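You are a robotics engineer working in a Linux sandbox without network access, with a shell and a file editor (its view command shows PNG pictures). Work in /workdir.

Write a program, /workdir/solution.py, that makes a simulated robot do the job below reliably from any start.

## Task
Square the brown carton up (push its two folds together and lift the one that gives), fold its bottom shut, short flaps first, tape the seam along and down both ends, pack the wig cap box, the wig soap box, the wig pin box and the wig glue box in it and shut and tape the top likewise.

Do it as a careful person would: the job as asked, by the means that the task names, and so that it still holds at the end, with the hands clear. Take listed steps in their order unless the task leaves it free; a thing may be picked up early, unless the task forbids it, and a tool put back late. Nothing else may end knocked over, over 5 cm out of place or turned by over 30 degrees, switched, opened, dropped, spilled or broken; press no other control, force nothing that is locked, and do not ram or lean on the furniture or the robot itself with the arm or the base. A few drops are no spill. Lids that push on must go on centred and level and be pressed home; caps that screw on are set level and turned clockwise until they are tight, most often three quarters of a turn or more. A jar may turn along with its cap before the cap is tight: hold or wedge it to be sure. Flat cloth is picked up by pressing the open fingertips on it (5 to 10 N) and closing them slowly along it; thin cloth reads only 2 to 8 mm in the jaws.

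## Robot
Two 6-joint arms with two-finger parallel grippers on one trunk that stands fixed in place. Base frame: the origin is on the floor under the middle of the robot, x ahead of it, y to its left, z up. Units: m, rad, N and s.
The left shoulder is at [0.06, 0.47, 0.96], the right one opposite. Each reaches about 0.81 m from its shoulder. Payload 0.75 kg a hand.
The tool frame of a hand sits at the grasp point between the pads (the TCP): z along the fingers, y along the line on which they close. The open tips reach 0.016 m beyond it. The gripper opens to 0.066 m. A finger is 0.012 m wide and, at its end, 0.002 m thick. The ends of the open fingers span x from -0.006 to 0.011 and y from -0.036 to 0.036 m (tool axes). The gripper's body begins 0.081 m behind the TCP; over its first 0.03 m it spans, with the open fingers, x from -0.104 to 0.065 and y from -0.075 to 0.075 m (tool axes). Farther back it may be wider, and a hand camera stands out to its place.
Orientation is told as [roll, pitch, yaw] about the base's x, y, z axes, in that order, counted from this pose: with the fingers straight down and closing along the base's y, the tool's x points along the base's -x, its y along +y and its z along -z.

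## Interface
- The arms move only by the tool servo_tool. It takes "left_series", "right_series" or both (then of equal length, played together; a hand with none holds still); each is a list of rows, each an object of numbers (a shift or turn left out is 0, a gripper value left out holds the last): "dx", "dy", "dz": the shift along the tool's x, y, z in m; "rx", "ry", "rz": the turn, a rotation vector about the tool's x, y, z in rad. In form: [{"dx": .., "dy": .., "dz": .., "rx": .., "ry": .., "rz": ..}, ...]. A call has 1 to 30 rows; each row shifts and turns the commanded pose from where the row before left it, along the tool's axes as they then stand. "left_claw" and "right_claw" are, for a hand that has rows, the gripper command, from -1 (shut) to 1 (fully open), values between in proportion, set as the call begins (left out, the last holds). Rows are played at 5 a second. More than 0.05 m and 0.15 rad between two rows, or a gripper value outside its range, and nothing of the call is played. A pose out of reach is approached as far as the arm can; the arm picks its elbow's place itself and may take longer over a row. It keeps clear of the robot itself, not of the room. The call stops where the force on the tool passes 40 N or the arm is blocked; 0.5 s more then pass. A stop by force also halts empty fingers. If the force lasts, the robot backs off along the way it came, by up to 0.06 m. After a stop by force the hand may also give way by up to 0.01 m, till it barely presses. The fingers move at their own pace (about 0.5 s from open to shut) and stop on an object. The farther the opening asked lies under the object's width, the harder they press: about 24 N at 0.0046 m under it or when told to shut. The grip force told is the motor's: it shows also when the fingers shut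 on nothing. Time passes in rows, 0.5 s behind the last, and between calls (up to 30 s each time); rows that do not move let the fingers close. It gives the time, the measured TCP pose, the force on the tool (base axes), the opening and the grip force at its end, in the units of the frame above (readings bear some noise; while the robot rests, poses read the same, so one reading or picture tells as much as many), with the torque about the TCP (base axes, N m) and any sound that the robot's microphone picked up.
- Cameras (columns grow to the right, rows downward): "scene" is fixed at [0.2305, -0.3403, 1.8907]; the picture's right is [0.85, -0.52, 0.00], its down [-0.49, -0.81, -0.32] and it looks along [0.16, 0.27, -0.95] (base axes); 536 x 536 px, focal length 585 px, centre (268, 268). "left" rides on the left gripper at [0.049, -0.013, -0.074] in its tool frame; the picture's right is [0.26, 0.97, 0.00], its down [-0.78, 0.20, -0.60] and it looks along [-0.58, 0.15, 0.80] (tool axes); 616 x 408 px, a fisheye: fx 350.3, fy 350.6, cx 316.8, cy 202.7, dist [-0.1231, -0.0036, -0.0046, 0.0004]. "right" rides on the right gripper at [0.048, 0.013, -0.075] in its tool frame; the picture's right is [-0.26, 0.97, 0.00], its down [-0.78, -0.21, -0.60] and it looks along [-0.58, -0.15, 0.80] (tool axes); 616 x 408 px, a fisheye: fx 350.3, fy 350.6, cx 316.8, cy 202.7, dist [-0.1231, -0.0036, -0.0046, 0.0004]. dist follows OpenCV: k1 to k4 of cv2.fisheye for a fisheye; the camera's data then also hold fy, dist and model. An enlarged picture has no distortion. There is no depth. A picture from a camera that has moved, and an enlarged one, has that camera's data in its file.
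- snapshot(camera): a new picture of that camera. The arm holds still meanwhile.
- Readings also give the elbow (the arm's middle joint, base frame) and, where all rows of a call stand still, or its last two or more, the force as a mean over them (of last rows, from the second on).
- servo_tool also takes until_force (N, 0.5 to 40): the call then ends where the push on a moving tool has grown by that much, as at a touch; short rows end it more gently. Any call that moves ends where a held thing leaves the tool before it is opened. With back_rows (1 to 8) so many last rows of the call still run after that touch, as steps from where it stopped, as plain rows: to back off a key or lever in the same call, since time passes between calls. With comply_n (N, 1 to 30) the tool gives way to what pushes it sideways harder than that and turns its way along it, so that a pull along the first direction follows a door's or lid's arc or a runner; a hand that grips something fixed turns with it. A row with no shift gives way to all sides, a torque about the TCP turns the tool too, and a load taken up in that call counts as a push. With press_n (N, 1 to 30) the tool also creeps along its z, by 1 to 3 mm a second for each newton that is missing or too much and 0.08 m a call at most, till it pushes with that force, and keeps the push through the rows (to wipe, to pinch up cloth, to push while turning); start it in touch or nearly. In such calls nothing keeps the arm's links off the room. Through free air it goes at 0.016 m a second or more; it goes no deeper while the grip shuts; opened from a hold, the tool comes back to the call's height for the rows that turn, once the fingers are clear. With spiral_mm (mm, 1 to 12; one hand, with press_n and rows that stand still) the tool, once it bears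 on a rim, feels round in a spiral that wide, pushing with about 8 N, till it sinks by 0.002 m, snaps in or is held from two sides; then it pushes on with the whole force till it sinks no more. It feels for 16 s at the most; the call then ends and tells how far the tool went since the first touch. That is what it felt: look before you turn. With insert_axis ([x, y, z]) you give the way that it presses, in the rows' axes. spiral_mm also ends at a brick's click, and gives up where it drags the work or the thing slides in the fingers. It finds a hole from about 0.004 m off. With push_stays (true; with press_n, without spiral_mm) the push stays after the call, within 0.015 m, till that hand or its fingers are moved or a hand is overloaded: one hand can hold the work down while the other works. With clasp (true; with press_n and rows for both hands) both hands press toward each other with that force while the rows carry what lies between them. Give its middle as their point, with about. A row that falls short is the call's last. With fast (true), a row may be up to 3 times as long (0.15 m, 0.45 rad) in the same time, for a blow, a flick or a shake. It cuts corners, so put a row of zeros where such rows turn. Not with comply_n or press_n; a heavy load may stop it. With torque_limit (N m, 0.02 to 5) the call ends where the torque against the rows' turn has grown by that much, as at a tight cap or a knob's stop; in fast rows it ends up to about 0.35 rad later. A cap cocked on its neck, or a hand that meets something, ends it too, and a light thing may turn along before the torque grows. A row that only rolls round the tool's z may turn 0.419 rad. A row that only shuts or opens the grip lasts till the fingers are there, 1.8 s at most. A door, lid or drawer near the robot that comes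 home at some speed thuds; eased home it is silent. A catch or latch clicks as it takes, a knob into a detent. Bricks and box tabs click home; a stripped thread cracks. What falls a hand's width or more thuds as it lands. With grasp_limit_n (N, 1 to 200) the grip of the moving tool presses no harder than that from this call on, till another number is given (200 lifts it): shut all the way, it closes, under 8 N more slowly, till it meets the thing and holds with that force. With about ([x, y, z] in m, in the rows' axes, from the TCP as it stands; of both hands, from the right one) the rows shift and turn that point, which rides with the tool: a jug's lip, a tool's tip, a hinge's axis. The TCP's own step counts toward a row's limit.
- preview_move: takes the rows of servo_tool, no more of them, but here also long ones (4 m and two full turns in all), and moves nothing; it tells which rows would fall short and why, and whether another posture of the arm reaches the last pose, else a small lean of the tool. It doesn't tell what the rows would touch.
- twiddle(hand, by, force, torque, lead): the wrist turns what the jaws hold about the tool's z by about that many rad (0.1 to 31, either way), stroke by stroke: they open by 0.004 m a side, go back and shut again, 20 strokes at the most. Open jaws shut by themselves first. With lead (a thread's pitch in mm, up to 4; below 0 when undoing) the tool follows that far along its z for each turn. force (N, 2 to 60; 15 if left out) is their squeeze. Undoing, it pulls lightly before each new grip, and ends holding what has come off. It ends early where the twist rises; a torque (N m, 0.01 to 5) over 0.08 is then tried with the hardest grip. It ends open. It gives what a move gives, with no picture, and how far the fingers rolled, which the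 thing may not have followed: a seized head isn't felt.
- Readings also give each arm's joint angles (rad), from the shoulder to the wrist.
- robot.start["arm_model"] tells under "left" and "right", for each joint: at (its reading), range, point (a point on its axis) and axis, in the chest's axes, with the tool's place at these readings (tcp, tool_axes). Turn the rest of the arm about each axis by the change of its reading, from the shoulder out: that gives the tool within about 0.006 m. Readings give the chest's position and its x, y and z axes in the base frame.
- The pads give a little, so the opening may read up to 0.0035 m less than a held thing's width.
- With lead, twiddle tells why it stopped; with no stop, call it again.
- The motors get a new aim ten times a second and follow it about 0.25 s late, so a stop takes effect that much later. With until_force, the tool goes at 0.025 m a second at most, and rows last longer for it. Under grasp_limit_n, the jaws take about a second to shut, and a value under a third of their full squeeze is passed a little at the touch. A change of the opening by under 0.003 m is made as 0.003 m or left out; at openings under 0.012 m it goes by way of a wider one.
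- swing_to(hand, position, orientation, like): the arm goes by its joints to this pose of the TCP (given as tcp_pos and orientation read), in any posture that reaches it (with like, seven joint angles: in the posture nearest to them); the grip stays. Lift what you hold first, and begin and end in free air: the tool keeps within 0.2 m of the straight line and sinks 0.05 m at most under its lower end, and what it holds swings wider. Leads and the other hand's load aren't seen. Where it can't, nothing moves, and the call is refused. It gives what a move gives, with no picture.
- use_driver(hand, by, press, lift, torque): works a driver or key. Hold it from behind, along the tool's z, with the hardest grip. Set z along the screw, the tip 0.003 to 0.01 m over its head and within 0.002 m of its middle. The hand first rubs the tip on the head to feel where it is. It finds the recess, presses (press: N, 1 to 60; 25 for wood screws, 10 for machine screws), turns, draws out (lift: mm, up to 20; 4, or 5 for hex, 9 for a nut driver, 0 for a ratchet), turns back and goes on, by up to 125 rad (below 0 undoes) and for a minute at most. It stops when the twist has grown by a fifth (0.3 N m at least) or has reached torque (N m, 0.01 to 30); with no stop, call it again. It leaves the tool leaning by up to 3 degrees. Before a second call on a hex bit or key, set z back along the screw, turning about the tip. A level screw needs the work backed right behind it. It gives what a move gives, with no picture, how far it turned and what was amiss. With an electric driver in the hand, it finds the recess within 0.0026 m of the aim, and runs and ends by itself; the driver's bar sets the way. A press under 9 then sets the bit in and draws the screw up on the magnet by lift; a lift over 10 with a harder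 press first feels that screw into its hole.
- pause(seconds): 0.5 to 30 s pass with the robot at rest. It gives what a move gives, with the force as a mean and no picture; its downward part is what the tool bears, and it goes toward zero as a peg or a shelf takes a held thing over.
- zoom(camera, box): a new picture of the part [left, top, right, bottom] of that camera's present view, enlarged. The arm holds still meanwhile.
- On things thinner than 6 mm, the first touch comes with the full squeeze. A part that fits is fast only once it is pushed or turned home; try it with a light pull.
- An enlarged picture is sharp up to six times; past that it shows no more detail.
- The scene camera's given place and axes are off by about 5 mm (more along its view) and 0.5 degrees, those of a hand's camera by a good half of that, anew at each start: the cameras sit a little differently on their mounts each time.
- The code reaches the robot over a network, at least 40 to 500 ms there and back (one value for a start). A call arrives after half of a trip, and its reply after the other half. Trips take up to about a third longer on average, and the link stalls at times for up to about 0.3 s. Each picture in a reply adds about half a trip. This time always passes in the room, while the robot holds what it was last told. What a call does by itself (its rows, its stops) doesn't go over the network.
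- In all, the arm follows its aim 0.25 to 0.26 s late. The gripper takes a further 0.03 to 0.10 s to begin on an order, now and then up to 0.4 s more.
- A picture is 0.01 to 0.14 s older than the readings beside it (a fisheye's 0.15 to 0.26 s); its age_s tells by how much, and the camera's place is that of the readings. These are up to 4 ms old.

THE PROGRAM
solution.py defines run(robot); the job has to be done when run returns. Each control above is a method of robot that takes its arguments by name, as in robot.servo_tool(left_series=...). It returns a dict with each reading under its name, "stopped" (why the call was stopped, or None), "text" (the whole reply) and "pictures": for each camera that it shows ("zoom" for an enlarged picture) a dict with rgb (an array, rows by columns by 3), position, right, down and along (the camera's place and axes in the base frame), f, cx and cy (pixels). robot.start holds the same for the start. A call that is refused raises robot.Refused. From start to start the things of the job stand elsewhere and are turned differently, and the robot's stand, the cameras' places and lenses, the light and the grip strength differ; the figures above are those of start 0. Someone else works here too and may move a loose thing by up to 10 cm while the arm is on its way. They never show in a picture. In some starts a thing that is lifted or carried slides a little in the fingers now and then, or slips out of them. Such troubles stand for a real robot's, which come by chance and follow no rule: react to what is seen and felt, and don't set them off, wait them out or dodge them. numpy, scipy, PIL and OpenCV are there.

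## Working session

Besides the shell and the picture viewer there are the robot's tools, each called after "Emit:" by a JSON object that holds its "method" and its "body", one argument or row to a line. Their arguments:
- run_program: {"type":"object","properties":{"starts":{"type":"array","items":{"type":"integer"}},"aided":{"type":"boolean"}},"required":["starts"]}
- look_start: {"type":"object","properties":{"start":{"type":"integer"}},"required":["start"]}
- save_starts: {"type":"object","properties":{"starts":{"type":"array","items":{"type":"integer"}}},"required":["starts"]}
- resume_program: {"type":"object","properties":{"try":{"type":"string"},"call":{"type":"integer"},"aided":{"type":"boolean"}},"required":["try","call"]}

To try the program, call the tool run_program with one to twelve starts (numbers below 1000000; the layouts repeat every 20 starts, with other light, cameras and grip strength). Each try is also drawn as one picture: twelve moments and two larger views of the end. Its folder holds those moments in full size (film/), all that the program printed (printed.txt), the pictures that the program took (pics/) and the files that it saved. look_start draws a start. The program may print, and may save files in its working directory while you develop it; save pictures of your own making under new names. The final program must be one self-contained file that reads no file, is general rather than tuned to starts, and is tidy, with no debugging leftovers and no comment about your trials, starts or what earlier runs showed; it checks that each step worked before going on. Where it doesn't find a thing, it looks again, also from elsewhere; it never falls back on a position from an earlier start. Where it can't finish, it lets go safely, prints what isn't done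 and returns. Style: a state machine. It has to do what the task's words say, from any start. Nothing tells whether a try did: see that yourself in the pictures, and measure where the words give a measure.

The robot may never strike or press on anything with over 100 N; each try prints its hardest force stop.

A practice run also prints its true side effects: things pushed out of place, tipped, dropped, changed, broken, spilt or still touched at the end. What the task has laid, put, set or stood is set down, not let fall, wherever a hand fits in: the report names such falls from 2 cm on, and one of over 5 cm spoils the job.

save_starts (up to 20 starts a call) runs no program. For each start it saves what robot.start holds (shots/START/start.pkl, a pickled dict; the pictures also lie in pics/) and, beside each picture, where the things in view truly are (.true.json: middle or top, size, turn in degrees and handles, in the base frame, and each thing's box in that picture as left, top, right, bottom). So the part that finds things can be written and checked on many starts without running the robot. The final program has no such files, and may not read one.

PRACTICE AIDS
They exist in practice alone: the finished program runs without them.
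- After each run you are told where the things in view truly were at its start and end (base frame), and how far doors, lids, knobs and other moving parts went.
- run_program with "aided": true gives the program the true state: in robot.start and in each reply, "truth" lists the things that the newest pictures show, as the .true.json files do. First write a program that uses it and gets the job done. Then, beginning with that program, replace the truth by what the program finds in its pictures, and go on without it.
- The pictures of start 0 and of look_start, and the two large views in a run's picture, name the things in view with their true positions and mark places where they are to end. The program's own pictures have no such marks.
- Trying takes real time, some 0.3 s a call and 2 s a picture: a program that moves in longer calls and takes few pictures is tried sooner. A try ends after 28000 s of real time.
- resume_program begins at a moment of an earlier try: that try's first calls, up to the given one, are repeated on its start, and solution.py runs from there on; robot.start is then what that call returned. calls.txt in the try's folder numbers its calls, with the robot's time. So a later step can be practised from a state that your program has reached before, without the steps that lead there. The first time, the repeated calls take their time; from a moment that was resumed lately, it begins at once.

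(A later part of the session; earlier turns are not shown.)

```bash
cd /workdir; cat src/n_square.py src/p_flaps.py
```

```text
# ---------------------------------------------------------------- squaring the carton up

LYING = np.column_stack([Y, Z, X])
BUCKLING = ((22, 0.0), (27, 0.0015), (29, -0.003))
OPENING = np.array([(20, 0, 13), (30, 0, 10), (45, 2, 7), (60, 4, 6), (75, 6, 5), (90, 9, 4),
                    (101, 11, 4), (112, 22, 4), (122, 32, 4), (129, 39, 4), (131, 41, 5)], float)
EASING = ((120, 32), (108, 20), (96, 8), (88, 0))
LEAVING = ((0.02, 0.01), (0.03, 0.06))
SQUARED_Y, EDGE = 0.065, 0.0055


class Squarer(Surveyor):

    def drag_flat(self, shift):
        """Press the flat carton down with open fingertips and slide it along the table."""
        k = self.carton
        top = np.r_[k.T[:2, 3], TABLE + 2 * CARD]
        ways = []
        for hand in HANDS:
            options = []
            for aside in (0.0, 0.03, 0.06):
                for lean in (0, 6, 12):
                    R = rot(np.cross(unit(top - shoulder(hand)), Z), rad(lean)) @ aim(-Z, Y)
                    at = tip_pose(top + SIDE[hand] * aside * Y, R)
                    options.append((0, (lean / 8) ** 2, [shifted(at, d) for d in (0.04 * Z, 0.008 * Z, 0 * Z, shift, shift + 0.04 * Z)]))
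            ways.append(choose(hand, options, hand_balls(hand, 0.06), self.fixed(), None, self.body[hand].joints))
        way = min(ways, key=lambda way: way.cost)
        hand = way.hand
        self.park(other(hand))
        self.enter(way, 0.06)
        self.body.move(0.06, push={hand: [0 * Z, -7 * Z]}, **{hand: way.path[1:3]})
        self.body.move(0.03, **{hand: way.path[3]})
        self.body.move(0.08, push={hand: 0 * Z}, **{hand: way.path[4]})
        self.carton = k.at(shifted(k.T, shift))

    def square(self):
        """Push the two folds together, lift the right one, bend the carton well past square and let it spring back."""
        k = self.carton
        across = unit(k.T[:3, 0] * [1, 1, 0])
        foot = np.r_[k.panels()["front"][0][:2, 3], TABLE] - across * LENGTH / 2
        begun = np.degrees(k.corner) if k.corner > rad(12) else 0
        stages = np.array([(begun, 0, np.interp(begun, *OPENING.T[[0, 2]]))] + [s for s in OPENING if s[0] > begun + 5])
        slide = 0 if begun else np.clip(foot[1] + LENGTH / 2 - SQUARED_Y, 0, 0.14)
        found = {hand: np.zeros(3) for hand in HANDS}

        def fold(hand, corner, tilt, key, off=0.0, up=0.0):
            """The pose that puts the edge of the shut fingertips on a fold's hinge."""
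            lean, flip, more = key
            if hand == "left":
                reach = LENGTH * np.array([np.cos(rad(tilt)), np.sin(rad(tilt))])
                steep, lean = np.interp(corner, (25, 90), (71, 42 + more)), lean - np.interp(corner, (25, 90), (0, 10))
            else:
                angle = rad(max(corner, 2) - tilt)
                reach = WIDTH * np.array([-np.cos(angle), np.sin(angle)])
                steep = np.interp(corner, (25, 90, 160), (60 + more, 52, 35))
            tip = foot + found[hand] + (reach[0] + SIDE[hand] * off - np.interp(corner, (20, 85), (0, slide))) * across + (reach[1] + CARD + up) * Z
            fingers = -SIDE[hand] * across * np.cos(rad(steep)) - Z * np.sin(rad(steep))
            return tip_pose(tip, rot(across, -rad(lean)) @ aim(fingers, flip * SIDE[hand] * np.cross(across, Z)), -EDGE * flip)

        def shaped(corner, tilt):
            state = Carton(pose(R=rot(np.cross(across, Z), rad(tilt)) @ aim(np.cross(across, Z), Z)), rad(max(corner, 2)))
            left = apply(state.panels()["front"][0], [LENGTH / 2, 0, -CARD / 2])
            return state.at(shifted(state.T, apply(fold("left", corner, tilt, (0, 1, 0)), [-EDGE, 0, TIP]) - left)).blocks()

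        ways, course = {}, [s[:2] for s in stages] + list(EASING)
        scene = [([], [])] * 2 + [([], shaped(*s)) for s in course]
        for hand, leans in (("left", (15, 25, 35)), ("right", (0, 10, 20, 30))):
            keys = [(lean, flip, more) for lean in leans for flip in (1, -1) for more in (0, 8)]
            options = [(key, ((key[0] - leans[0]) / 20) ** 2 + 0.5 * (key[1] < 0) + key[2] / 10,
                        [fold(hand, begun, 0, key, 0.016, up) for up in (0.04, 0)] + [fold(hand, *s, key) for s in course]
                        + [fold(hand, 88, 0, key, *step) for step in LEAVING]) for key in keys]
            ways[hand] = choose(hand, options, hand_balls(hand, 0), self.fixed(but=TRAYS), lambda key: scene, self.body[hand].joints)
        for way in ways.values():
            self.enter(way, 0.0)

        def both(corner, tilt, off=0.0, up=0.0):
            return {hand: fold(hand, corner, tilt, way.key, off, up) for hand, way in ways.items()}

        def diagonal(poses):
            left, right = (apply(poses[hand], [-EDGE * ways[hand].key[1], 0, TIP]) for hand in HANDS)
            return left - right

        def span():
            return np.linalg.norm(diagonal({hand: self.body[hand].at for hand in HANDS}))

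        def run(speed, states):
            poses = [both(corner, tilt) for corner, tilt, _ in states]
            push = {hand: [-SIDE[hand] * force * unit(diagonal(p)) - 5 * Z * (hand == "left" and corner < 25) for (corner, _, force), p in zip(states, poses)]
                    for hand in HANDS}
            self.body.move(speed, push=push, rows=3, **{hand: [p[hand] for p in poses] for hand in HANDS})

        def buckles(force, higher):
            found["right"][2] += higher
            self.body.move(0.05, push={hand: 0 * Z for hand in HANDS}, **both(0, 0, 0.006))
            self.body.settle("right", within=0.001)
            self.body.move(0.02, **both(0, 0, -0.005))
            for hand in HANDS:
                found[hand] += (self.body[hand].miss() @ across - SIDE[hand] * 0.005) * across
                self.body[hand].yield_to(both(0, 0)[hand])
            run(0.03, [(0, 0, force)])
            flat = span()
            self.check("pressed")
            run(0.02, [(8, 0, force), OPENING[0]])
            self.note("span", round(flat * 1000, 1), round(span() * 1000, 1), {hand: (1000 * off).round(1) for hand, off in found.items()})
            self.check("opening")
            if span() < flat - 0.0025:
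                return True
            run(0.05, [(0, 0, 6)])
            return False

        self.body.move(0.1, **both(begun, 0, 0.016, 0.012))
        for hand in HANDS[:1 if begun else 2]:
            table = self.body.touch(hand, -Z, 0.03, 0.008)
            if table is None:
                raise Trouble("the %s hand doesn't feel the table" % hand)
            found[hand][2] = apply(table, [EDGE * ways[hand].key[1], 0, TIP])[2] - TABLE
        self.note("table", {hand: (1000 * off).round(1) for hand, off in found.items()})
        if begun:
            self.body.move(0.03, **both(begun, 0, 0.013))
        elif not any(buckles(*attempt) for attempt in BUCKLING):
            raise Trouble("the flat carton doesn't open")
        run(0.045, stages[0 if begun else 2:])
        self.check("opened")
        self.robot.pause(seconds=17)
        self.check("held")
        run(0.06, [(*state, 1) for state in EASING])
        self.body.move(0.08, push={hand: 0 * Z for hand in HANDS}, **{hand: [both(88, 0, *step)[hand] for step in LEAVING] for hand in HANDS})
        self.carton = Carton(k.T).on_table(aim(np.cross(across, Z), Z), foot + (LENGTH / 2 - slide) * across)
# ---------------------------------------------------------------- turning the carton up and folding its flaps

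SEAM = rad(35)
HANGING = rad(62)


def standing(heading):
    return rot(Z, heading)


class Folder(Squarer):

    def turn_up(self, place):
        """Pinch the upper one of the near flaps, swing the lying carton under it and tip it onto its far flaps."""
        k = self.carton
        hinge, foot = np.array([0, (WIDTH + CARD) / 2, -HEIGHT / 2]), np.array([0, -WIDTH / 2 - CARD, HEIGHT / 2 + FLAP])
        turn = wrap(SEAM - np.arctan2(k.T[1, 0], k.T[0, 0]))
        stood = k.on_table(rot(Z, turn) @ k.T[:3, :3] @ rot(X, np.pi / 2), place)

        def rolled(angle, lift):
            share = np.clip(angle / HANGING, 0, 1)
            R = rot(Z, turn * share) @ k.T[:3, :3] @ rot(X, angle)
            edge = apply(k.T, foot) * (1 - share) + apply(stood.T, foot) * share
            return pose(edge - R @ foot + lift * Z, R)

        def grip(T, bend, slant, flip, along, depth=0.026, aside=0.0, back=0.0):
            R = rot(X, bend) @ rot(Y, -slant) @ aim(Z, flip * Y)
            return T @ tip_pose(hinge + along * X + rot(X, bend) @ [0, aside, depth - FLAP] - back * R[:, 2], R)

        def path(pitch, *hold):
            open_at = k.T @ pose(rot(X, pitch) @ [0, 0, FLAP] - FLAP * Z)
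            swing = [grip(rolled(s * HANGING, 0.025 * min(3 * s, 1)), pitch + s * (rad(30) - pitch), *hold) for s in np.linspace(0, 1, 8)]
            tip = [grip(rolled(rad(a), lift), rad(bend), *hold) for a, bend, lift in ((72, 24, 0.008), (81, 15, 0.002), (90, 5, -0.002))]
            return ([grip(open_at, pitch, *hold, 0.03, 0.016, back) for back in (0.06, 0)] + swing + tip
                    + [grip(stood.T, rad(5), *hold, back=0.06)])

        keys = [(pitch, slant, flip, along) for pitch in rad([10, 20, 30, 38]) for slant in rad([-45, -30, -15, 0, 15, 30, 45])
                for flip in (1, -1) for along in (-0.04, 0, 0.04)]
        options = [(key, ((key[0] - rad(15)) / rad(12)) ** 2 + (key[1] / rad(45)) ** 2 + (key[3] / 0.05) ** 2, path(*key)) for key in keys]
        scene = [(k.blocks(but=[("back", "lower")]), [])] * 2
        way = min((choose(hand, options, hand_balls(hand, 0.05), self.fixed(), lambda key: scene, self.body[hand].joints, 0.015)
                   for hand in HANDS), key=lambda way: way.cost)
        hand = way.hand
        self.park(other(hand))
        self.enter(way, 0.06)
        self.body.move(0.06, **{hand: way.path[1]})
        self.body.move(0.03, {hand: 0.0}, rows=4, **{hand: way.path[2]})
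        self.note("pinched", self.body[hand].width)
        self.body.move(0.12, **{hand: way.path[3:-4]})
        self.check("hanging")
        self.body.move(0.08, **{hand: way.path[-4:-1]})
        self.check("down")
        self.body.grip(**{hand: 0.03})
        self.body.move(0.08, **{hand: way.path[-1]})
        self.carton = stood.flipped()

    def pair(self, walls, stages, variants, shared):
        """Plan both hands pushing two facing flaps; stages are (flap angle, reach from the hinge, stand-off)."""
        states = [self.carton.folded(walls.values(), angle) for angle, _, _ in stages]
        best = None
        for cost, offset in shared:
            ways = {}
            for hand in ("right", "left"):
                wall = walls[hand]
                tips = [k.on_flap(wall, r, off) + k.T[:3, :3] @ offset for k, (_, r, off) in zip(states, stages)]
                options = [(key, price, [tip_pose(tip, self.carton.T[:3, :3] @ R) for tip, R in zip(tips, axes)])
                           for key, price, axes in variants[hand]]
                mate = [arm_blocks("right", q, 0) for q in ways["right"].q] if ways else [[]] * len(states)
                mine = [(wall, "upper"), wall]
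                near = [(w, "upper") for w in WALLS if k_flat(states[-1], w)]
                scene = [(k.blocks(but=mine + near) + blocks, [k.panels()[name] for name in mine]) for k, blocks in zip(states, mate)]
                ways[hand] = choose(hand, options, hand_balls(hand, 0), self.fixed(), lambda key: scene, self.body[hand].joints)
            total = cost + sum(way.cost for way in ways.values())
            if best is None or total < best[0]:
                best = total, ways
        return best[1]

    def press(self, ways, walls, angles, force, seconds):
        """Run both hands along their ways against the flaps, keep them there for a while and come back."""
        for way in ways.values():
            self.enter(way, 0.0)
        self.body.move(0.1, **{hand: way.path[1:3] for hand, way in ways.items()})
        pushes = {hand: [-force * self.carton.folded([wall], a).panels()[wall, "upper"][0][:3, 2] for a in angles[3:]]
                  for hand, wall in walls.items()}
        self.body.move(0.07, push=pushes, **{hand: way.path[3:] for hand, way in ways.items()})
        self.check("pushed")
        if angles[-1] > np.pi / 2:
            self.body.settle(*HANDS, within=0.004, tries=1)
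            self.check("settled")
        self.robot.pause(seconds=seconds)
        self.check("held")
        away = {hand: 0.045 * Z + 0.03 * self.carton.panels()[wall][0][:3, 2] for hand, wall in walls.items()}
        self.body.move(0.12, push={hand: 0 * Z for hand in HANDS},
                       **{hand: way.path[:3:-1] + [shifted(way.path[4], away[hand])] for hand, way in ways.items()})

    def fold_short(self, deepest=157, seconds=8):
        """Push both short flaps far past level and keep them there, so that they spring back to about level."""
        angles = rad([-5, -5, 0, 20, 40, 60, 80, 100, 120, 136, deepest])
        stages = [(a, np.interp(a, rad([90, 130]), [0.055, 0.044]), 0.002) for a in angles]
        stages[:2] = [(angles[0], 0.1, 0.028), (angles[0], 0.055, 0.025)]
        variants = {hand: [((first, tilt, flip), ((35 - first) / 15) ** 2,
                            [rot(X, rad(tilt)) @ aim(-Z * np.cos(a) - SIDE[hand] * X * np.sin(a), flip * X)
                             for a in np.interp(angles, rad([0, 90, 130, 160]), rad([first, 0.57 * first, 0.23 * first, -2]))])
                           for first in (35, 20) for tilt in (-36, -28, -20, -10, 0, 10, 20, 28, 36) for flip in (1, -1)] for hand in HANDS}
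        walls = {"left": "left", "right": "right"}
        ways = self.pair(walls, stages, variants, [((s / 0.04) ** 2, s * Y) for s in (-0.04, -0.02, 0, 0.02, 0.04)])
        self.press(ways, walls, angles, 3.0, seconds)
        self.carton = self.carton.folded(walls.values(), rad(92))

    def fold_long(self):
        """Push both long flaps down flat; let go, they stand like a low roof."""
        angles = rad([-10, -10, 0, 15, 30, 45, 60, 75, 90])
        stages = [(a, 0.056, 0.002) for a in angles]
        wide = 0.025 + 0.06 * np.sin(max(0, -self.carton.flaps[[4, 6]].min()))
        stages[:2] = [(angles[0], 0.11, wide + 0.005), (angles[0], 0.056, wide)]
        stages[-1] = (angles[-1], 0.056, -0.001)
        variants = {hand: [((out, along, spin), (along / 60) ** 2,
                            [rot(X, -SIDE[hand] * rad(out + extra)) @ rot(Y, rad(along)) @ DOWN @ rot(Z, rad(spin))
                             for extra in np.interp(angles, rad([0, 90]), [15, 0])])
                           for out in (0, 12, 24, 36) for along in (-40, -20, 0, 20, 40) for spin in (0, 90, 180, 270)] for hand in HANDS}
        walls = {"left": "back", "right": "front"}
        ways = self.pair(walls, stages, variants, [((s / 0.04) ** 2, s * X) for s in (-0.04, 0)])
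        self.press(ways, walls, angles, 3.5, 3)
        self.carton = self.carton.folded(walls.values(), rad(52))


def k_flat(k, wall):
    return wall in ("front", "back") and k.flaps[FLAPS.index((wall, "upper"))] > 1 or wall in ("left", "right") and k.flaps[4] > 1
```

```bash
cd /workdir; cat src/q_tape.py src/r_pack.py
```

```text
# ---------------------------------------------------------------- the tape gun

ROLLER, ROLLER_RADIUS = np.array([0.1415, -0.0505, 0.003]), 0.012
PINCHED = np.array([-0.095, -0.0175, 0.004])
HUNG = np.array([-0.107, -0.02, 0.014])
CHOKED = np.array([-0.046, -0.019, 0.012])
PIVOT = rad(130)
FREE, TRAILS, LEADS = rad([0, 3, -6])
GUN_HALF, GUN_WEIGHT = np.array([0.1535, 0.0625, 0.029]), 3.0
LOOSE, SWIVEL, SLIDING, GRIP = 6, 10, 0.026, 200
BALANCED = rad(21)
HALF = LENGTH / 2 + CARD
GUN_BALLS = np.array([(141.5, -50.5, z, 12) for z in (-17, 0, 17)] + [(x, -17.5, 0, 17) for x in (-137, -110, -80, -50)]
                     + [(37 + 32 * np.cos(a), 9 + 32 * np.sin(a), z, 22) for a in np.arange(8) * np.pi / 4 for z in (-7, 7)]
                     + [(105, -30, z, 16) for z in (-13, 13)]) / 1000


def gun_hold(pivot, pinch=PINCHED, play=0.0):
    """The tool in the gun's frame, once the gun has swung this far between the fingertips and tipped in its play."""
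    return pose(pinch, rot(Z, -play) @ rot(Y, -pivot) @ DOWN) @ pose((0.004 - TIP) * Z)


def gun_raised(G, angle, tilt, pinch, lean=0.0, play=0.0):
    """The tool's pose, tilted by so much, when the gun that lay at G is raised about its roller by an angle."""
    share = angle / (np.pi / 2)
    R = G[:3, :3] @ rot(Y, angle) @ rot(Z, lean * share ** 2)
    edge = ROLLER * [1, 1, 0] - GUN_HALF * Z
    drawn = np.array([-np.clip(G[0, 3] - 0.33, 0.07, 0.16), 0.04, 0])
    foot = apply(G, edge + drawn * min(1.6 * share + 0.6 * min(share, 0.45), 1)) + ROLLER_RADIUS * np.sin(angle) * Z
    return pose(foot - R @ edge, R) @ gun_hold(angle + tilt, pinch, play * share ** 2)


def gun_standing(G, pinch, pivot):
    return gun_raised(G, np.pi / 2, pivot - np.pi / 2, pinch, BALANCED)


def gun_on(roller, lean):
    """The gun in a seam's frame (x the way of taping, z up), its handle leaning ahead of the roller."""
    R = rot(Y, lean) @ np.column_stack([-Z, -X, Y])
    return pose(roller - R @ ROLLER, R)


def seam_frame(k):
    return k.T @ pose((HEIGHT / 2 + CARD) * Z, rot(Z, np.pi))


class Taper(Folder):

    def carry(self, pivot, pinch):
        self.pivot, self.pinch = pivot, pinch
        self.loads["left"] = np.c_[apply(inv(gun_hold(pivot, pinch, FREE)), GUN_BALLS[:, :3]), GUN_BALLS[:, 3]]

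    def fetch_gun(self, G):
        """Pinch the handle, lift the gun till it hangs, stand it on its roller and take it again close to the roll."""
        self.gun_home = G
        self.things.pop(GUN, None)
        rising = [shifted(gun_raised(G, s * np.pi / 2, s ** 2 * (PIVOT - np.pi / 2), PINCHED), 0.05 * s ** 4 * Z) for s in np.linspace(0, 1, 9)]
        self.enter(choose("left", [(0, 0, [shifted(rising[0], 0.07 * Z)] + rising)], hand_balls("left", 0.05), self.fixed(), None, self.body["left"].joints), 0.05)
        self.gcheck("over")
        self.body.move(0.08, left=rising[0])
        self.body.settle("left")
        self.body.grip(rows=4, limit=GRIP, left=0.0)
        self.gcheck("gripped")
        self.body.move(0.12, push={"left": np.outer(np.linspace(1, GUN_WEIGHT, 8), Z)}, left=rising[1:])
        self.gcheck("lifted")
        self.body.grip(rows=5, limit=LOOSE, left=0.0)
        self.gcheck("hangs")
        self.body.grip(rows=1, limit=GRIP, left=0.0)
        standing = gun_standing(G, HUNG, PIVOT)
        self.body.move(0.08, push={"left": [GUN_WEIGHT * Z, 0 * Z]}, left=[shifted(standing, 0.02 * Z), standing])
        self.gcheck("stands")
        self.regrip(gun_standing(G, CHOKED, PIVOT), GRIP)
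        self.carry(PIVOT, CHOKED)
        self.body.move(0.1, push={"left": GUN_WEIGHT * Z}, left=shifted(self.body["left"].goal, 0.04 * Z))
        self.gcheck("lifted")

    def regrip(self, T, force):
        """Slide the open fingers along the handle of the standing gun, and shut them again."""
        self.body.grip(rows=2, left=SLIDING)
        self.gcheck("open")
        self.body.move(0.08, left=T)
        self.gcheck("slid")
        self.body.grip(rows=4, limit=force, left=0.0)

    def return_gun(self):
        """Stand the gun on its roller, take it again far up the handle and lay it down where it lay."""
        G = self.gun_home
        self.measure_gun()
        standing = gun_standing(G, self.pinch, self.pivot)
        sliding = [gun_standing(G, PINCHED + 0.006 * Z, pivot) for pivot in (PIVOT, rad(110))]
        sinking = [gun_raised(G, rad(angle), rad(tilt), PINCHED + 0.006 * Z * angle / 90, BALANCED)
                   for angle, tilt in ((77, 33), (64, 46), (52, 38), (40, 28), (27, 18), (13, 8), (0, 0))]
        path = [shifted(standing, 0.05 * Z), standing] + sliding + sinking
        self.enter(choose("left", [(0, 0, path)], hand_balls("left", 0.03), self.fixed(), None, self.body["left"].joints))
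        self.gcheck("above")
        self.body.move(0.06, push={"left": [GUN_WEIGHT * Z, 0 * Z]}, left=[shifted(standing, 0.012 * Z), shifted(standing, -0.003 * Z)])
        self.gcheck("stands")
        self.loads["left"] = np.zeros((0, 4))
        self.regrip(sliding, GRIP)
        self.gcheck("shut")
        self.body.move(0.1, push={"left": Z}, left=sinking[:2])
        self.gcheck("tilted")
        self.body.grip(rows=1, limit=SWIVEL, left=0.0)
        self.body.move(0.12, left=sinking[2:])
        self.gcheck("lies")
        self.body.grip(rows=2, limit=GRIP, left=0.045)
        self.body.move(0.12, push={"left": 0 * Z}, left=shifted(sinking[-1], 0.08 * Z))
        self.gcheck("left")
        self.things[GUN] = G, GUN_HALF

    def hold_flaps(self, along=0.07):
        """Press both long flaps flat with the open fingertips of the right hand."""
        S = seam_frame(self.carton)
        options = []
        for lean in (25, 35, 45):
            for flip in (1, -1):
                R = rot(Y, rad(lean)) @ aim(-Z, flip * Y)
                options.append(((lean, flip), ((lean - 35) / 20) ** 2, [S @ tip_pose(along * X + z * Z, R, 0.005 * np.sign(-R[2, 0])) for z in (0.075, 0.04, 0.0)]))
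        way = choose("right", options, hand_balls("right", 0.052), self.fixed(), None, self.body["right"].joints)
        self.enter(way, 0.052)
        self.body.move(0.06, push={"right": [0 * Z, -9 * Z]}, right=[way.path[1], shifted(way.path[2], 0.005 * Z)])
        return way

    def hold_side(self):
        """Move the right hand out of the gun's way, and pin the carton down beside the seam."""
        S = seam_frame(self.carton)
        lane = [(S @ pose([0.1, 0, 0.15]), np.array([0.25, 0.032, 0.15]))]
        options = []
        for out in (20, 30, 40, 50):
            for ahead in (0, 15, 30, 45):
                for spin in range(0, 360, 45):
                    R = rot(Y, rad(ahead)) @ rot(X, rad(-out)) @ DOWN @ rot(Z, rad(spin))
                    side = S @ tip_pose(np.array([0.06, 0.058, 0.0]), R)
                    options.append(((out, ahead, spin), (out / 50) ** 2 + (ahead / 60) ** 2, [shifted(side, 0.03 * Z), side]))
        way = choose("right", options, hand_balls("right", 0), self.fixed() + lane, None, self.body["right"].joints, 0.03)
        self.body.move(0.08, right=shifted(self.body["right"].goal, 0.03 * Z), push={"right": 0 * Z})
        self.body.move(0.12, {"right": 0.0}, right=way.path[0])
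        self.body.move(0.05, right=shifted(way.path[1], 0.004 * Z), push={"right": -9 * Z})

    def gun_at(self, s, z, lean, play):
        """The left hand's pose that puts the roller's axle at a place along the seam and over the carton's top."""
        return seam_frame(self.carton) @ gun_on(np.array([s, 0, z]), rad(lean)) @ gun_hold(self.pivot, self.pinch, play)

    def roll(self, *stations, speed=0.05):
        """Take the roller through stations (s, z, lean, play, push along, push down); tells what was heard."""
        ahead = seam_frame(self.carton)[:3, 0]
        self.body.move(speed, rows=2, left=[self.gun_at(*at[:4]) for at in stations],
                       push={"left": [(GUN_WEIGHT - at[5]) * Z + at[4] * ahead for at in stations]})
        self.gcheck(str(np.round(stations[-1], 3).tolist()))
        return str(self.body.reply.get("heard"))

    def bear(self, s, way, z, lean, play):
        """Press the roller on an end wall till the tape takes or the load spreads the fingers; gives where it was sent."""
        least = self.body["left"].width
        for depth in np.arange(0, 0.037, 0.006):
            heard = self.roll((s + way * depth, z, lean, play, way * 3.5, 0))
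            least = min(least, self.body["left"].width)
            if "rip" in heard or self.body["left"].width > least + 0.0014:
                break
        return s + way * (depth + 0.005)

    def lay_tape(self):
        """Roll the tape up the far wall, along the seam and down the near wall, and cut it there."""
        end, top = HALF + ROLLER_RADIUS, ROLLER_RADIUS
        self.measure_gun()
        self.hold_flaps()
        stations = ((-end - 0.03, 0.03, 0, FREE), (-end - 0.03, -0.045, 0, FREE), (0, top, 8, FREE), (end, top, 8, FREE), (end, -0.05, 52, LEADS))
        self.enter(choose("left", [(0, 0, [self.gun_at(*at) for at in stations])], self.shape("left"), self.fixed(), None, self.body["left"].joints))
        self.roll((-end - 0.02, 0.02, 0, FREE, 0, 0), (-end - 0.02, -0.043, 0, FREE, 0, 0), speed=0.08)
        self.save("ready")
        s = self.bear(-end - 0.004, 1, -0.043, 10, TRAILS)
        heard = self.roll((s, -0.004, 10, TRAILS, 3.5, 0), speed=0.03)
        self.roll((-end, 0.002, 6, FREE, 0, 0), (-end, 0.022, 6, FREE, 0, 0), (-HALF + 0.005, 0.022, 6, FREE, 0, 0))
        self.roll((-HALF + 0.005, top, 8, FREE, 0, 6))
        self.roll((-0.045, top, 8, FREE, 0, 7))
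        self.hold_side()
        self.roll((0.06, top, 8, FREE, 0, 7))
        self.roll((HALF - 0.008, top, 8, FREE, 0, 6))
        self.save("corner")
        self.roll((HALF - 0.008, top + 0.015, 15, FREE, 0, 0), (end + 0.012, top + 0.008, 54, FREE, 0, 0), speed=0.1)
        self.roll((end + 0.012, -0.006, 54, FREE, 0, 0))
        s = self.bear(end, -1, -0.006, 52, LEADS)
        heard = self.roll((s, -0.04, 52, LEADS, -3.5, 0), speed=0.03)
        for lean in (44, 38, 32):
            if "snap" in self.roll((s, -0.04, lean, LEADS, -3.5, 0), speed=0.1):
                break
        self.roll((end + 0.035, -0.035, 35, LEADS, 0, 0), (end + 0.035, 0.03, 20, FREE, 0, 0), (HALF, 0.08, 5, FREE, 0, 0), speed=0.1)
        self.body.move(0.08, right=shifted(self.body["right"].goal, 0.06 * Z), push={"right": 0 * Z})


# ---------------------------------------------------------------- turning the carton over and packing it

CLASP, CLASP_SPAN = 8.0, 0.052
SLOTS = dict(zip(BOXES, ((0.0, 0.0), (0.067, 0.0), (-0.065, 0.0), (0.0, 0.034))))
FLOOR = CARD - HEIGHT / 2
SPREAD, GENTLE = rad(-35), 10


def box_hold(size, lean, roll):
    """The tool in the frame of a box (x across it, y along it), leaning toward the box's -y and rolled toward its -x."""
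    R = rot(Y, -roll) @ rot(X, lean) @ aim(-Z, -X)
    return tip_pose(np.array([0, 0.008, size[2] / 2 - 0.014]), R)


class Packer(Taper):

    def shift_carton(self, place, heading):
        """Take the standing carton by two opposite corners, each between the open fingers of a hand, and slide it to a place."""
        k = self.carton
        goal = pose([place[0], place[1], k.T[2, 3]], rot(Z, heading))
        stops = [(k, 0.03)] + [(k.at(blend(k.T, goal, share)), 0) for share in np.linspace(0, 1, 5)] + [(k.at(goal), 0.03)]
        height = np.clip(TABLE + 0.075 - k.T[2, 3], -0.02, 0.025)
        scene = [([], state.blocks()) for state, _ in stops]

        def contact(hand, state, out, slant, bearing, spin):
            side = np.clip(bearing - np.arctan2(state.T[1, 0], state.T[0, 0]), rad(25), rad(68))
            inward = -SIDE[hand] * np.array([np.cos(side), np.sin(side), 0])
            between = SIDE[hand] * np.array([HALF - 0.028 * np.sin(side), WIDTH / 2 + CARD - 0.028 * np.cos(side), 0]) + height * Z
            fingers = inward * np.cos(slant) - Z * np.sin(slant)
            R = aim(fingers, np.cross(Z, fingers)) @ rot(Z, spin)
            return state.T @ tip_pose(between - out * inward, R, 0.005 * np.sign(inward @ R[:, 0]))

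        ways = {}
        for hand in HANDS:
            keys = [(slant, bearing, spin) for slant in (30, 40, 50) for bearing in (60, 80) for spin in (0, 180)]
            options = [(key, ((key[0] - 40) / 20) ** 2, [contact(hand, *stop, *rad(key)) for stop in stops]) for key in keys]
            ways[hand] = choose(hand, options, hand_balls(hand, 0.06), self.fixed(), lambda key: scene, self.body[hand].joints)
        for way in ways.values():
            self.enter(way, 0.06)
        squeeze = [unit((b[:3, 3] - a[:3, 3]) * [1, 1, 0]) * 3.0 for a, b in zip(ways["left"].path, ways["right"].path)]
        self.body.move(0.05, push={hand: SIDE[hand] * squeeze[1] for hand in HANDS}, **{hand: way.path[1] for hand, way in ways.items()})
        self.check("clasped")
        self.body.move(0.08, push={hand: SIDE[hand] * np.array(squeeze[2:-1]) for hand in HANDS}, **{hand: way.path[2:-1] for hand, way in ways.items()})
        self.check("slid")
        self.body.move(0.08, push={hand: 0 * Z for hand in HANDS}, **{hand: way.path[-1] for hand, way in ways.items()})
        self.carton = k.at(goal)

    def turn_over(self, place):
        """Clasp the long walls and turn the taped carton end over end, in two quarter turns.

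        The left fingertips bear head-on, so that they grip and drive; the right one bears aslant, so that it slides.
        """
        k = self.carton
        across, middle = k.T[:3, 1], np.array([0, 0, -0.016])
        turns, lifts = rad([0, 0, 15, 30, 45, 60, 75, 90, 90]), [0, 0.012, 0.018, 0.02, 0.02, 0.02, 0.02, 0.016, 0]

        def turned(angle, lift):
            share = abs(angle) / np.pi
            return k.on_table(k.T[:3, :3] @ rot(Y, angle), k.T[:2, 3] * (1 - share) + place[:2] * share, lift)

        def stages(sense):
            first, second = ([(turned(sense * (begun + turn), lift), sense * turn, out) for turn, lift, out in
                              zip(np.r_[0, turns, turns[-1]], [0] + lifts + [0], [0.025] + [0] * len(turns) + [0.025])] for begun in (0, np.pi / 2))
            return first + [(second[0][0], sense * turn, 0.025) for turn in rad([60, 30])] + second

        def contact(state, hand, R, out):
            edge = 0.005 * np.sign(-SIDE[hand] * across @ R[:, 0])
            return tip_pose(apply(state.T, middle + SIDE[hand] * (WIDTH / 2 + CARD + out) * Y), R, edge)

        def driver(turn, slant, begin):
            fingers = -across * np.cos(slant) - Z * np.sin(slant)
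            return rot(across, turn - begin) @ aim(fingers, np.cross(Z, fingers))

        def prop(turn, slant, aside, spin):
            fingers = rot(Z, aside) @ across * np.cos(slant) - Z * np.sin(slant)
            return aim(fingers, np.cross(Z, fingers)) @ rot(Z, spin)

        def plan(hand, axes, width, keys, stops):
            scene = [([], state.blocks()) for state, _, _ in stops]
            options = [(key, cost, [contact(state, hand, axes(turn, *rad(key)), out) for state, turn, out in stops]) for key, cost in keys]
            return choose(hand, options, hand_balls(hand, width), self.fixed(), lambda key: scene, self.body[hand].joints)

        stops = {sense: stages(sense) for sense in (1, -1)}
        drivers = {sense: plan("left", driver, CLASP_SPAN, [((8, sense * begin), 0) for begin in (60, 75, 90)], stops[sense]) for sense in stops}
        sense = min(drivers, key=lambda sense: drivers[sense].cost)
        props = [((slant, aside, spin), ((slant - 40) / 25) ** 2 + (aside / 20) ** 2) for slant in (35, 45, 55) for aside in (0, -12, -24) for spin in (0, 180)]
        ways = {"left": drivers[sense], "right": plan("right", prop, 0.0, props, stops[sense])}
        self.enter(ways["left"], CLASP_SPAN)
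        self.enter(ways["right"], 0.0)
        count = len(turns) + 2
        for begin in (0, count + 2):
            path = {hand: way.path[begin:begin + count] for hand, way in ways.items()}
            if begin:
                self.body.move(0.2, **{hand: way.path[count:begin + 1] for hand, way in ways.items()})
            self.check("near")
            self.body.move(0.04, push={hand: -SIDE[hand] * CLASP * across for hand in HANDS}, **{hand: path[hand][1] for hand in HANDS})
            self.check("clasped")
            self.body.move(0.1, **{hand: path[hand][2:5] for hand in HANDS})
            self.check("half")
            self.body.move(0.1, **{hand: path[hand][5:-2] for hand in HANDS})
            self.check("turned")
            self.body.move(0.04, **{hand: path[hand][-2] for hand in HANDS})
            self.check("down")
            self.body.move(0.08, push={hand: 0 * Z for hand in HANDS}, **{hand: path[hand][-1] for hand in HANDS})
            self.check("off")
        self.carton = stops[sense][-1][0].flipped().facing(SEAM)

    def spread_flaps(self):
        """Bend both long flaps outward, to make room for the hand."""
        k = self.carton
        stations = np.array([(0.04, 0.115), (0.045, 0.05), (0.085, 0.048), (0.115, 0.035), (0.13, 0.012), (0.132, 0.11)])
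        ways = {}
        for hand in ("right", "left"):
            tips = [np.array([0, SIDE[hand] * y, HEIGHT / 2 + z]) for y, z in stations]
            options = [((out, along, spin), ((out - 20) / 20) ** 2 + (along / 40) ** 2,
                        [k.T @ tip_pose(tip, rot(X, -SIDE[hand] * rad(out)) @ rot(Y, rad(along)) @ DOWN @ rot(Z, rad(spin))) for tip in tips])
                       for out in (15, 25) for along in (-30, -15, 0) for spin in (90, 270)]
            mate = [arm_blocks("right", q, 0) for q in ways["right"].q] if ways else [[]] * len(stations)
            scene = [(k.blocks(but=[("front", "upper"), ("back", "upper")]) + blocks, []) for blocks in mate]
            ways[hand] = choose(hand, options, hand_balls(hand, 0), self.fixed(), lambda key: scene, self.body[hand].joints)
        for way in ways.values():
            self.enter(way, 0.0)
        self.body.move(0.1, **{hand: way.path[1] for hand, way in ways.items()})
        self.check("inside")
        self.body.move(0.07, **{hand: way.path[2:5] for hand, way in ways.items()})
        self.check("spread")
        self.body.move(0.12, **{hand: way.path[5] for hand, way in ways.items()})
        self.carton = k.folded(("front", "back"), SPREAD)

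    def pack(self, name):
        """Take a box by its long sides, lower it into the middle of the carton, move it over to its place and let go."""
        size, (slot, level), k = np.array(BOXES[name])[[1, 0, 2]], SLOTS[name], self.carton
        B = self.things.pop(name)[0]
        B = B @ pose(R=rot(Z, np.pi / 2 * np.sign(-B[1, 0])))
        width = min(size[0] + 0.022, JAW)
        options = [((lean, roll), ((lean - 18) / 15) ** 2 + (roll / 12) ** 2,
                    [shifted(B @ box_hold(size, rad(lean), rad(roll)), rise * Z) for rise in (0.06, 0)])
                   for lean in (18, 26, 34) for roll in (-22, -15, -8, 0, 8, 15, 22)]
        pick = choose("right", options, hand_balls("right", width), TRUNK + k.blocks(), None, self.body["right"].joints)
        self.enter(pick, width)
        self.bcheck(name, "above")
        self.body.move(0.08, right=pick.path[1])
        self.body.settle("right")
        self.bcheck(name, "down")
        self.body.grip(rows=5, limit=GENTLE, right=0.0)
        self.body.move(0.12, right=pick.path[0])
        self.bcheck(name, "lifted")
        hold = box_hold(size, rad(pick.key[0]), 0)
        corners = np.array([(i, j, h) for i in (-1, 1) for j in (-1, 0, 1) for h in (-1, 1)]) * size / 2
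        self.loads["right"] = np.c_[apply(inv(hold), corners - 0.006 * np.sign(corners)), np.full(len(corners), 0.006)]
        aside = min(WIDTH / 2 - size[1] / 2 - 0.011, 0.018)
        roll = np.sign(slot) * rad(22)

        def held(x, y, z, lean, roll=0.0):
            R = box_hold(size, rad(lean), roll)[:3, :3] @ hold[:3, :3].T
            return k.T @ pose([x, y, FLOOR + z - (corners @ R[2]).min()], R) @ hold

        def lowering(lean, more):
            inside = [held(0, aside, 0.07, lean + more / 4), held(slot * 0.9, aside, 0.045, lean, roll)] if slot else [held(0, aside, level + 0.035, lean + more / 6)]
            return [held(0, 0, 0.185, lean + more), held(0, aside / 2, 0.12, lean + more * 0.7)] + inside + [held(slot, aside, level + 0.007, lean, roll)]

        options = [((lean, more), ((lean - pick.key[0]) / 12) ** 2 + (more / 15) ** 2, lowering(lean, more)) for lean in (10, 14, 18, 22, 26) for more in (0, 8, 16)]
        scene = [(k.blocks(), [])] * len(options[0][2])
        way = choose("right", options, hand_balls("right", size[0]), self.fixed(), lambda key: scene, self.body["right"].joints, 0.012)
        self.enter(way)
        self.bcheck(name, "over")
        self.body.move(0.1, right=way.path[1:-1])
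        self.bcheck(name, "in")
        self.body.move(0.06, right=way.path[-1])
        self.bcheck(name, "low")
        self.body.grip(rows=2, right=self.body["right"].width + 0.012)
        self.loads["right"] = np.zeros((0, 4))
        self.bcheck(name, "let go")
        self.body.move(0.15, right=way.path[-2::-1])
        self.bcheck(name, "out")
```

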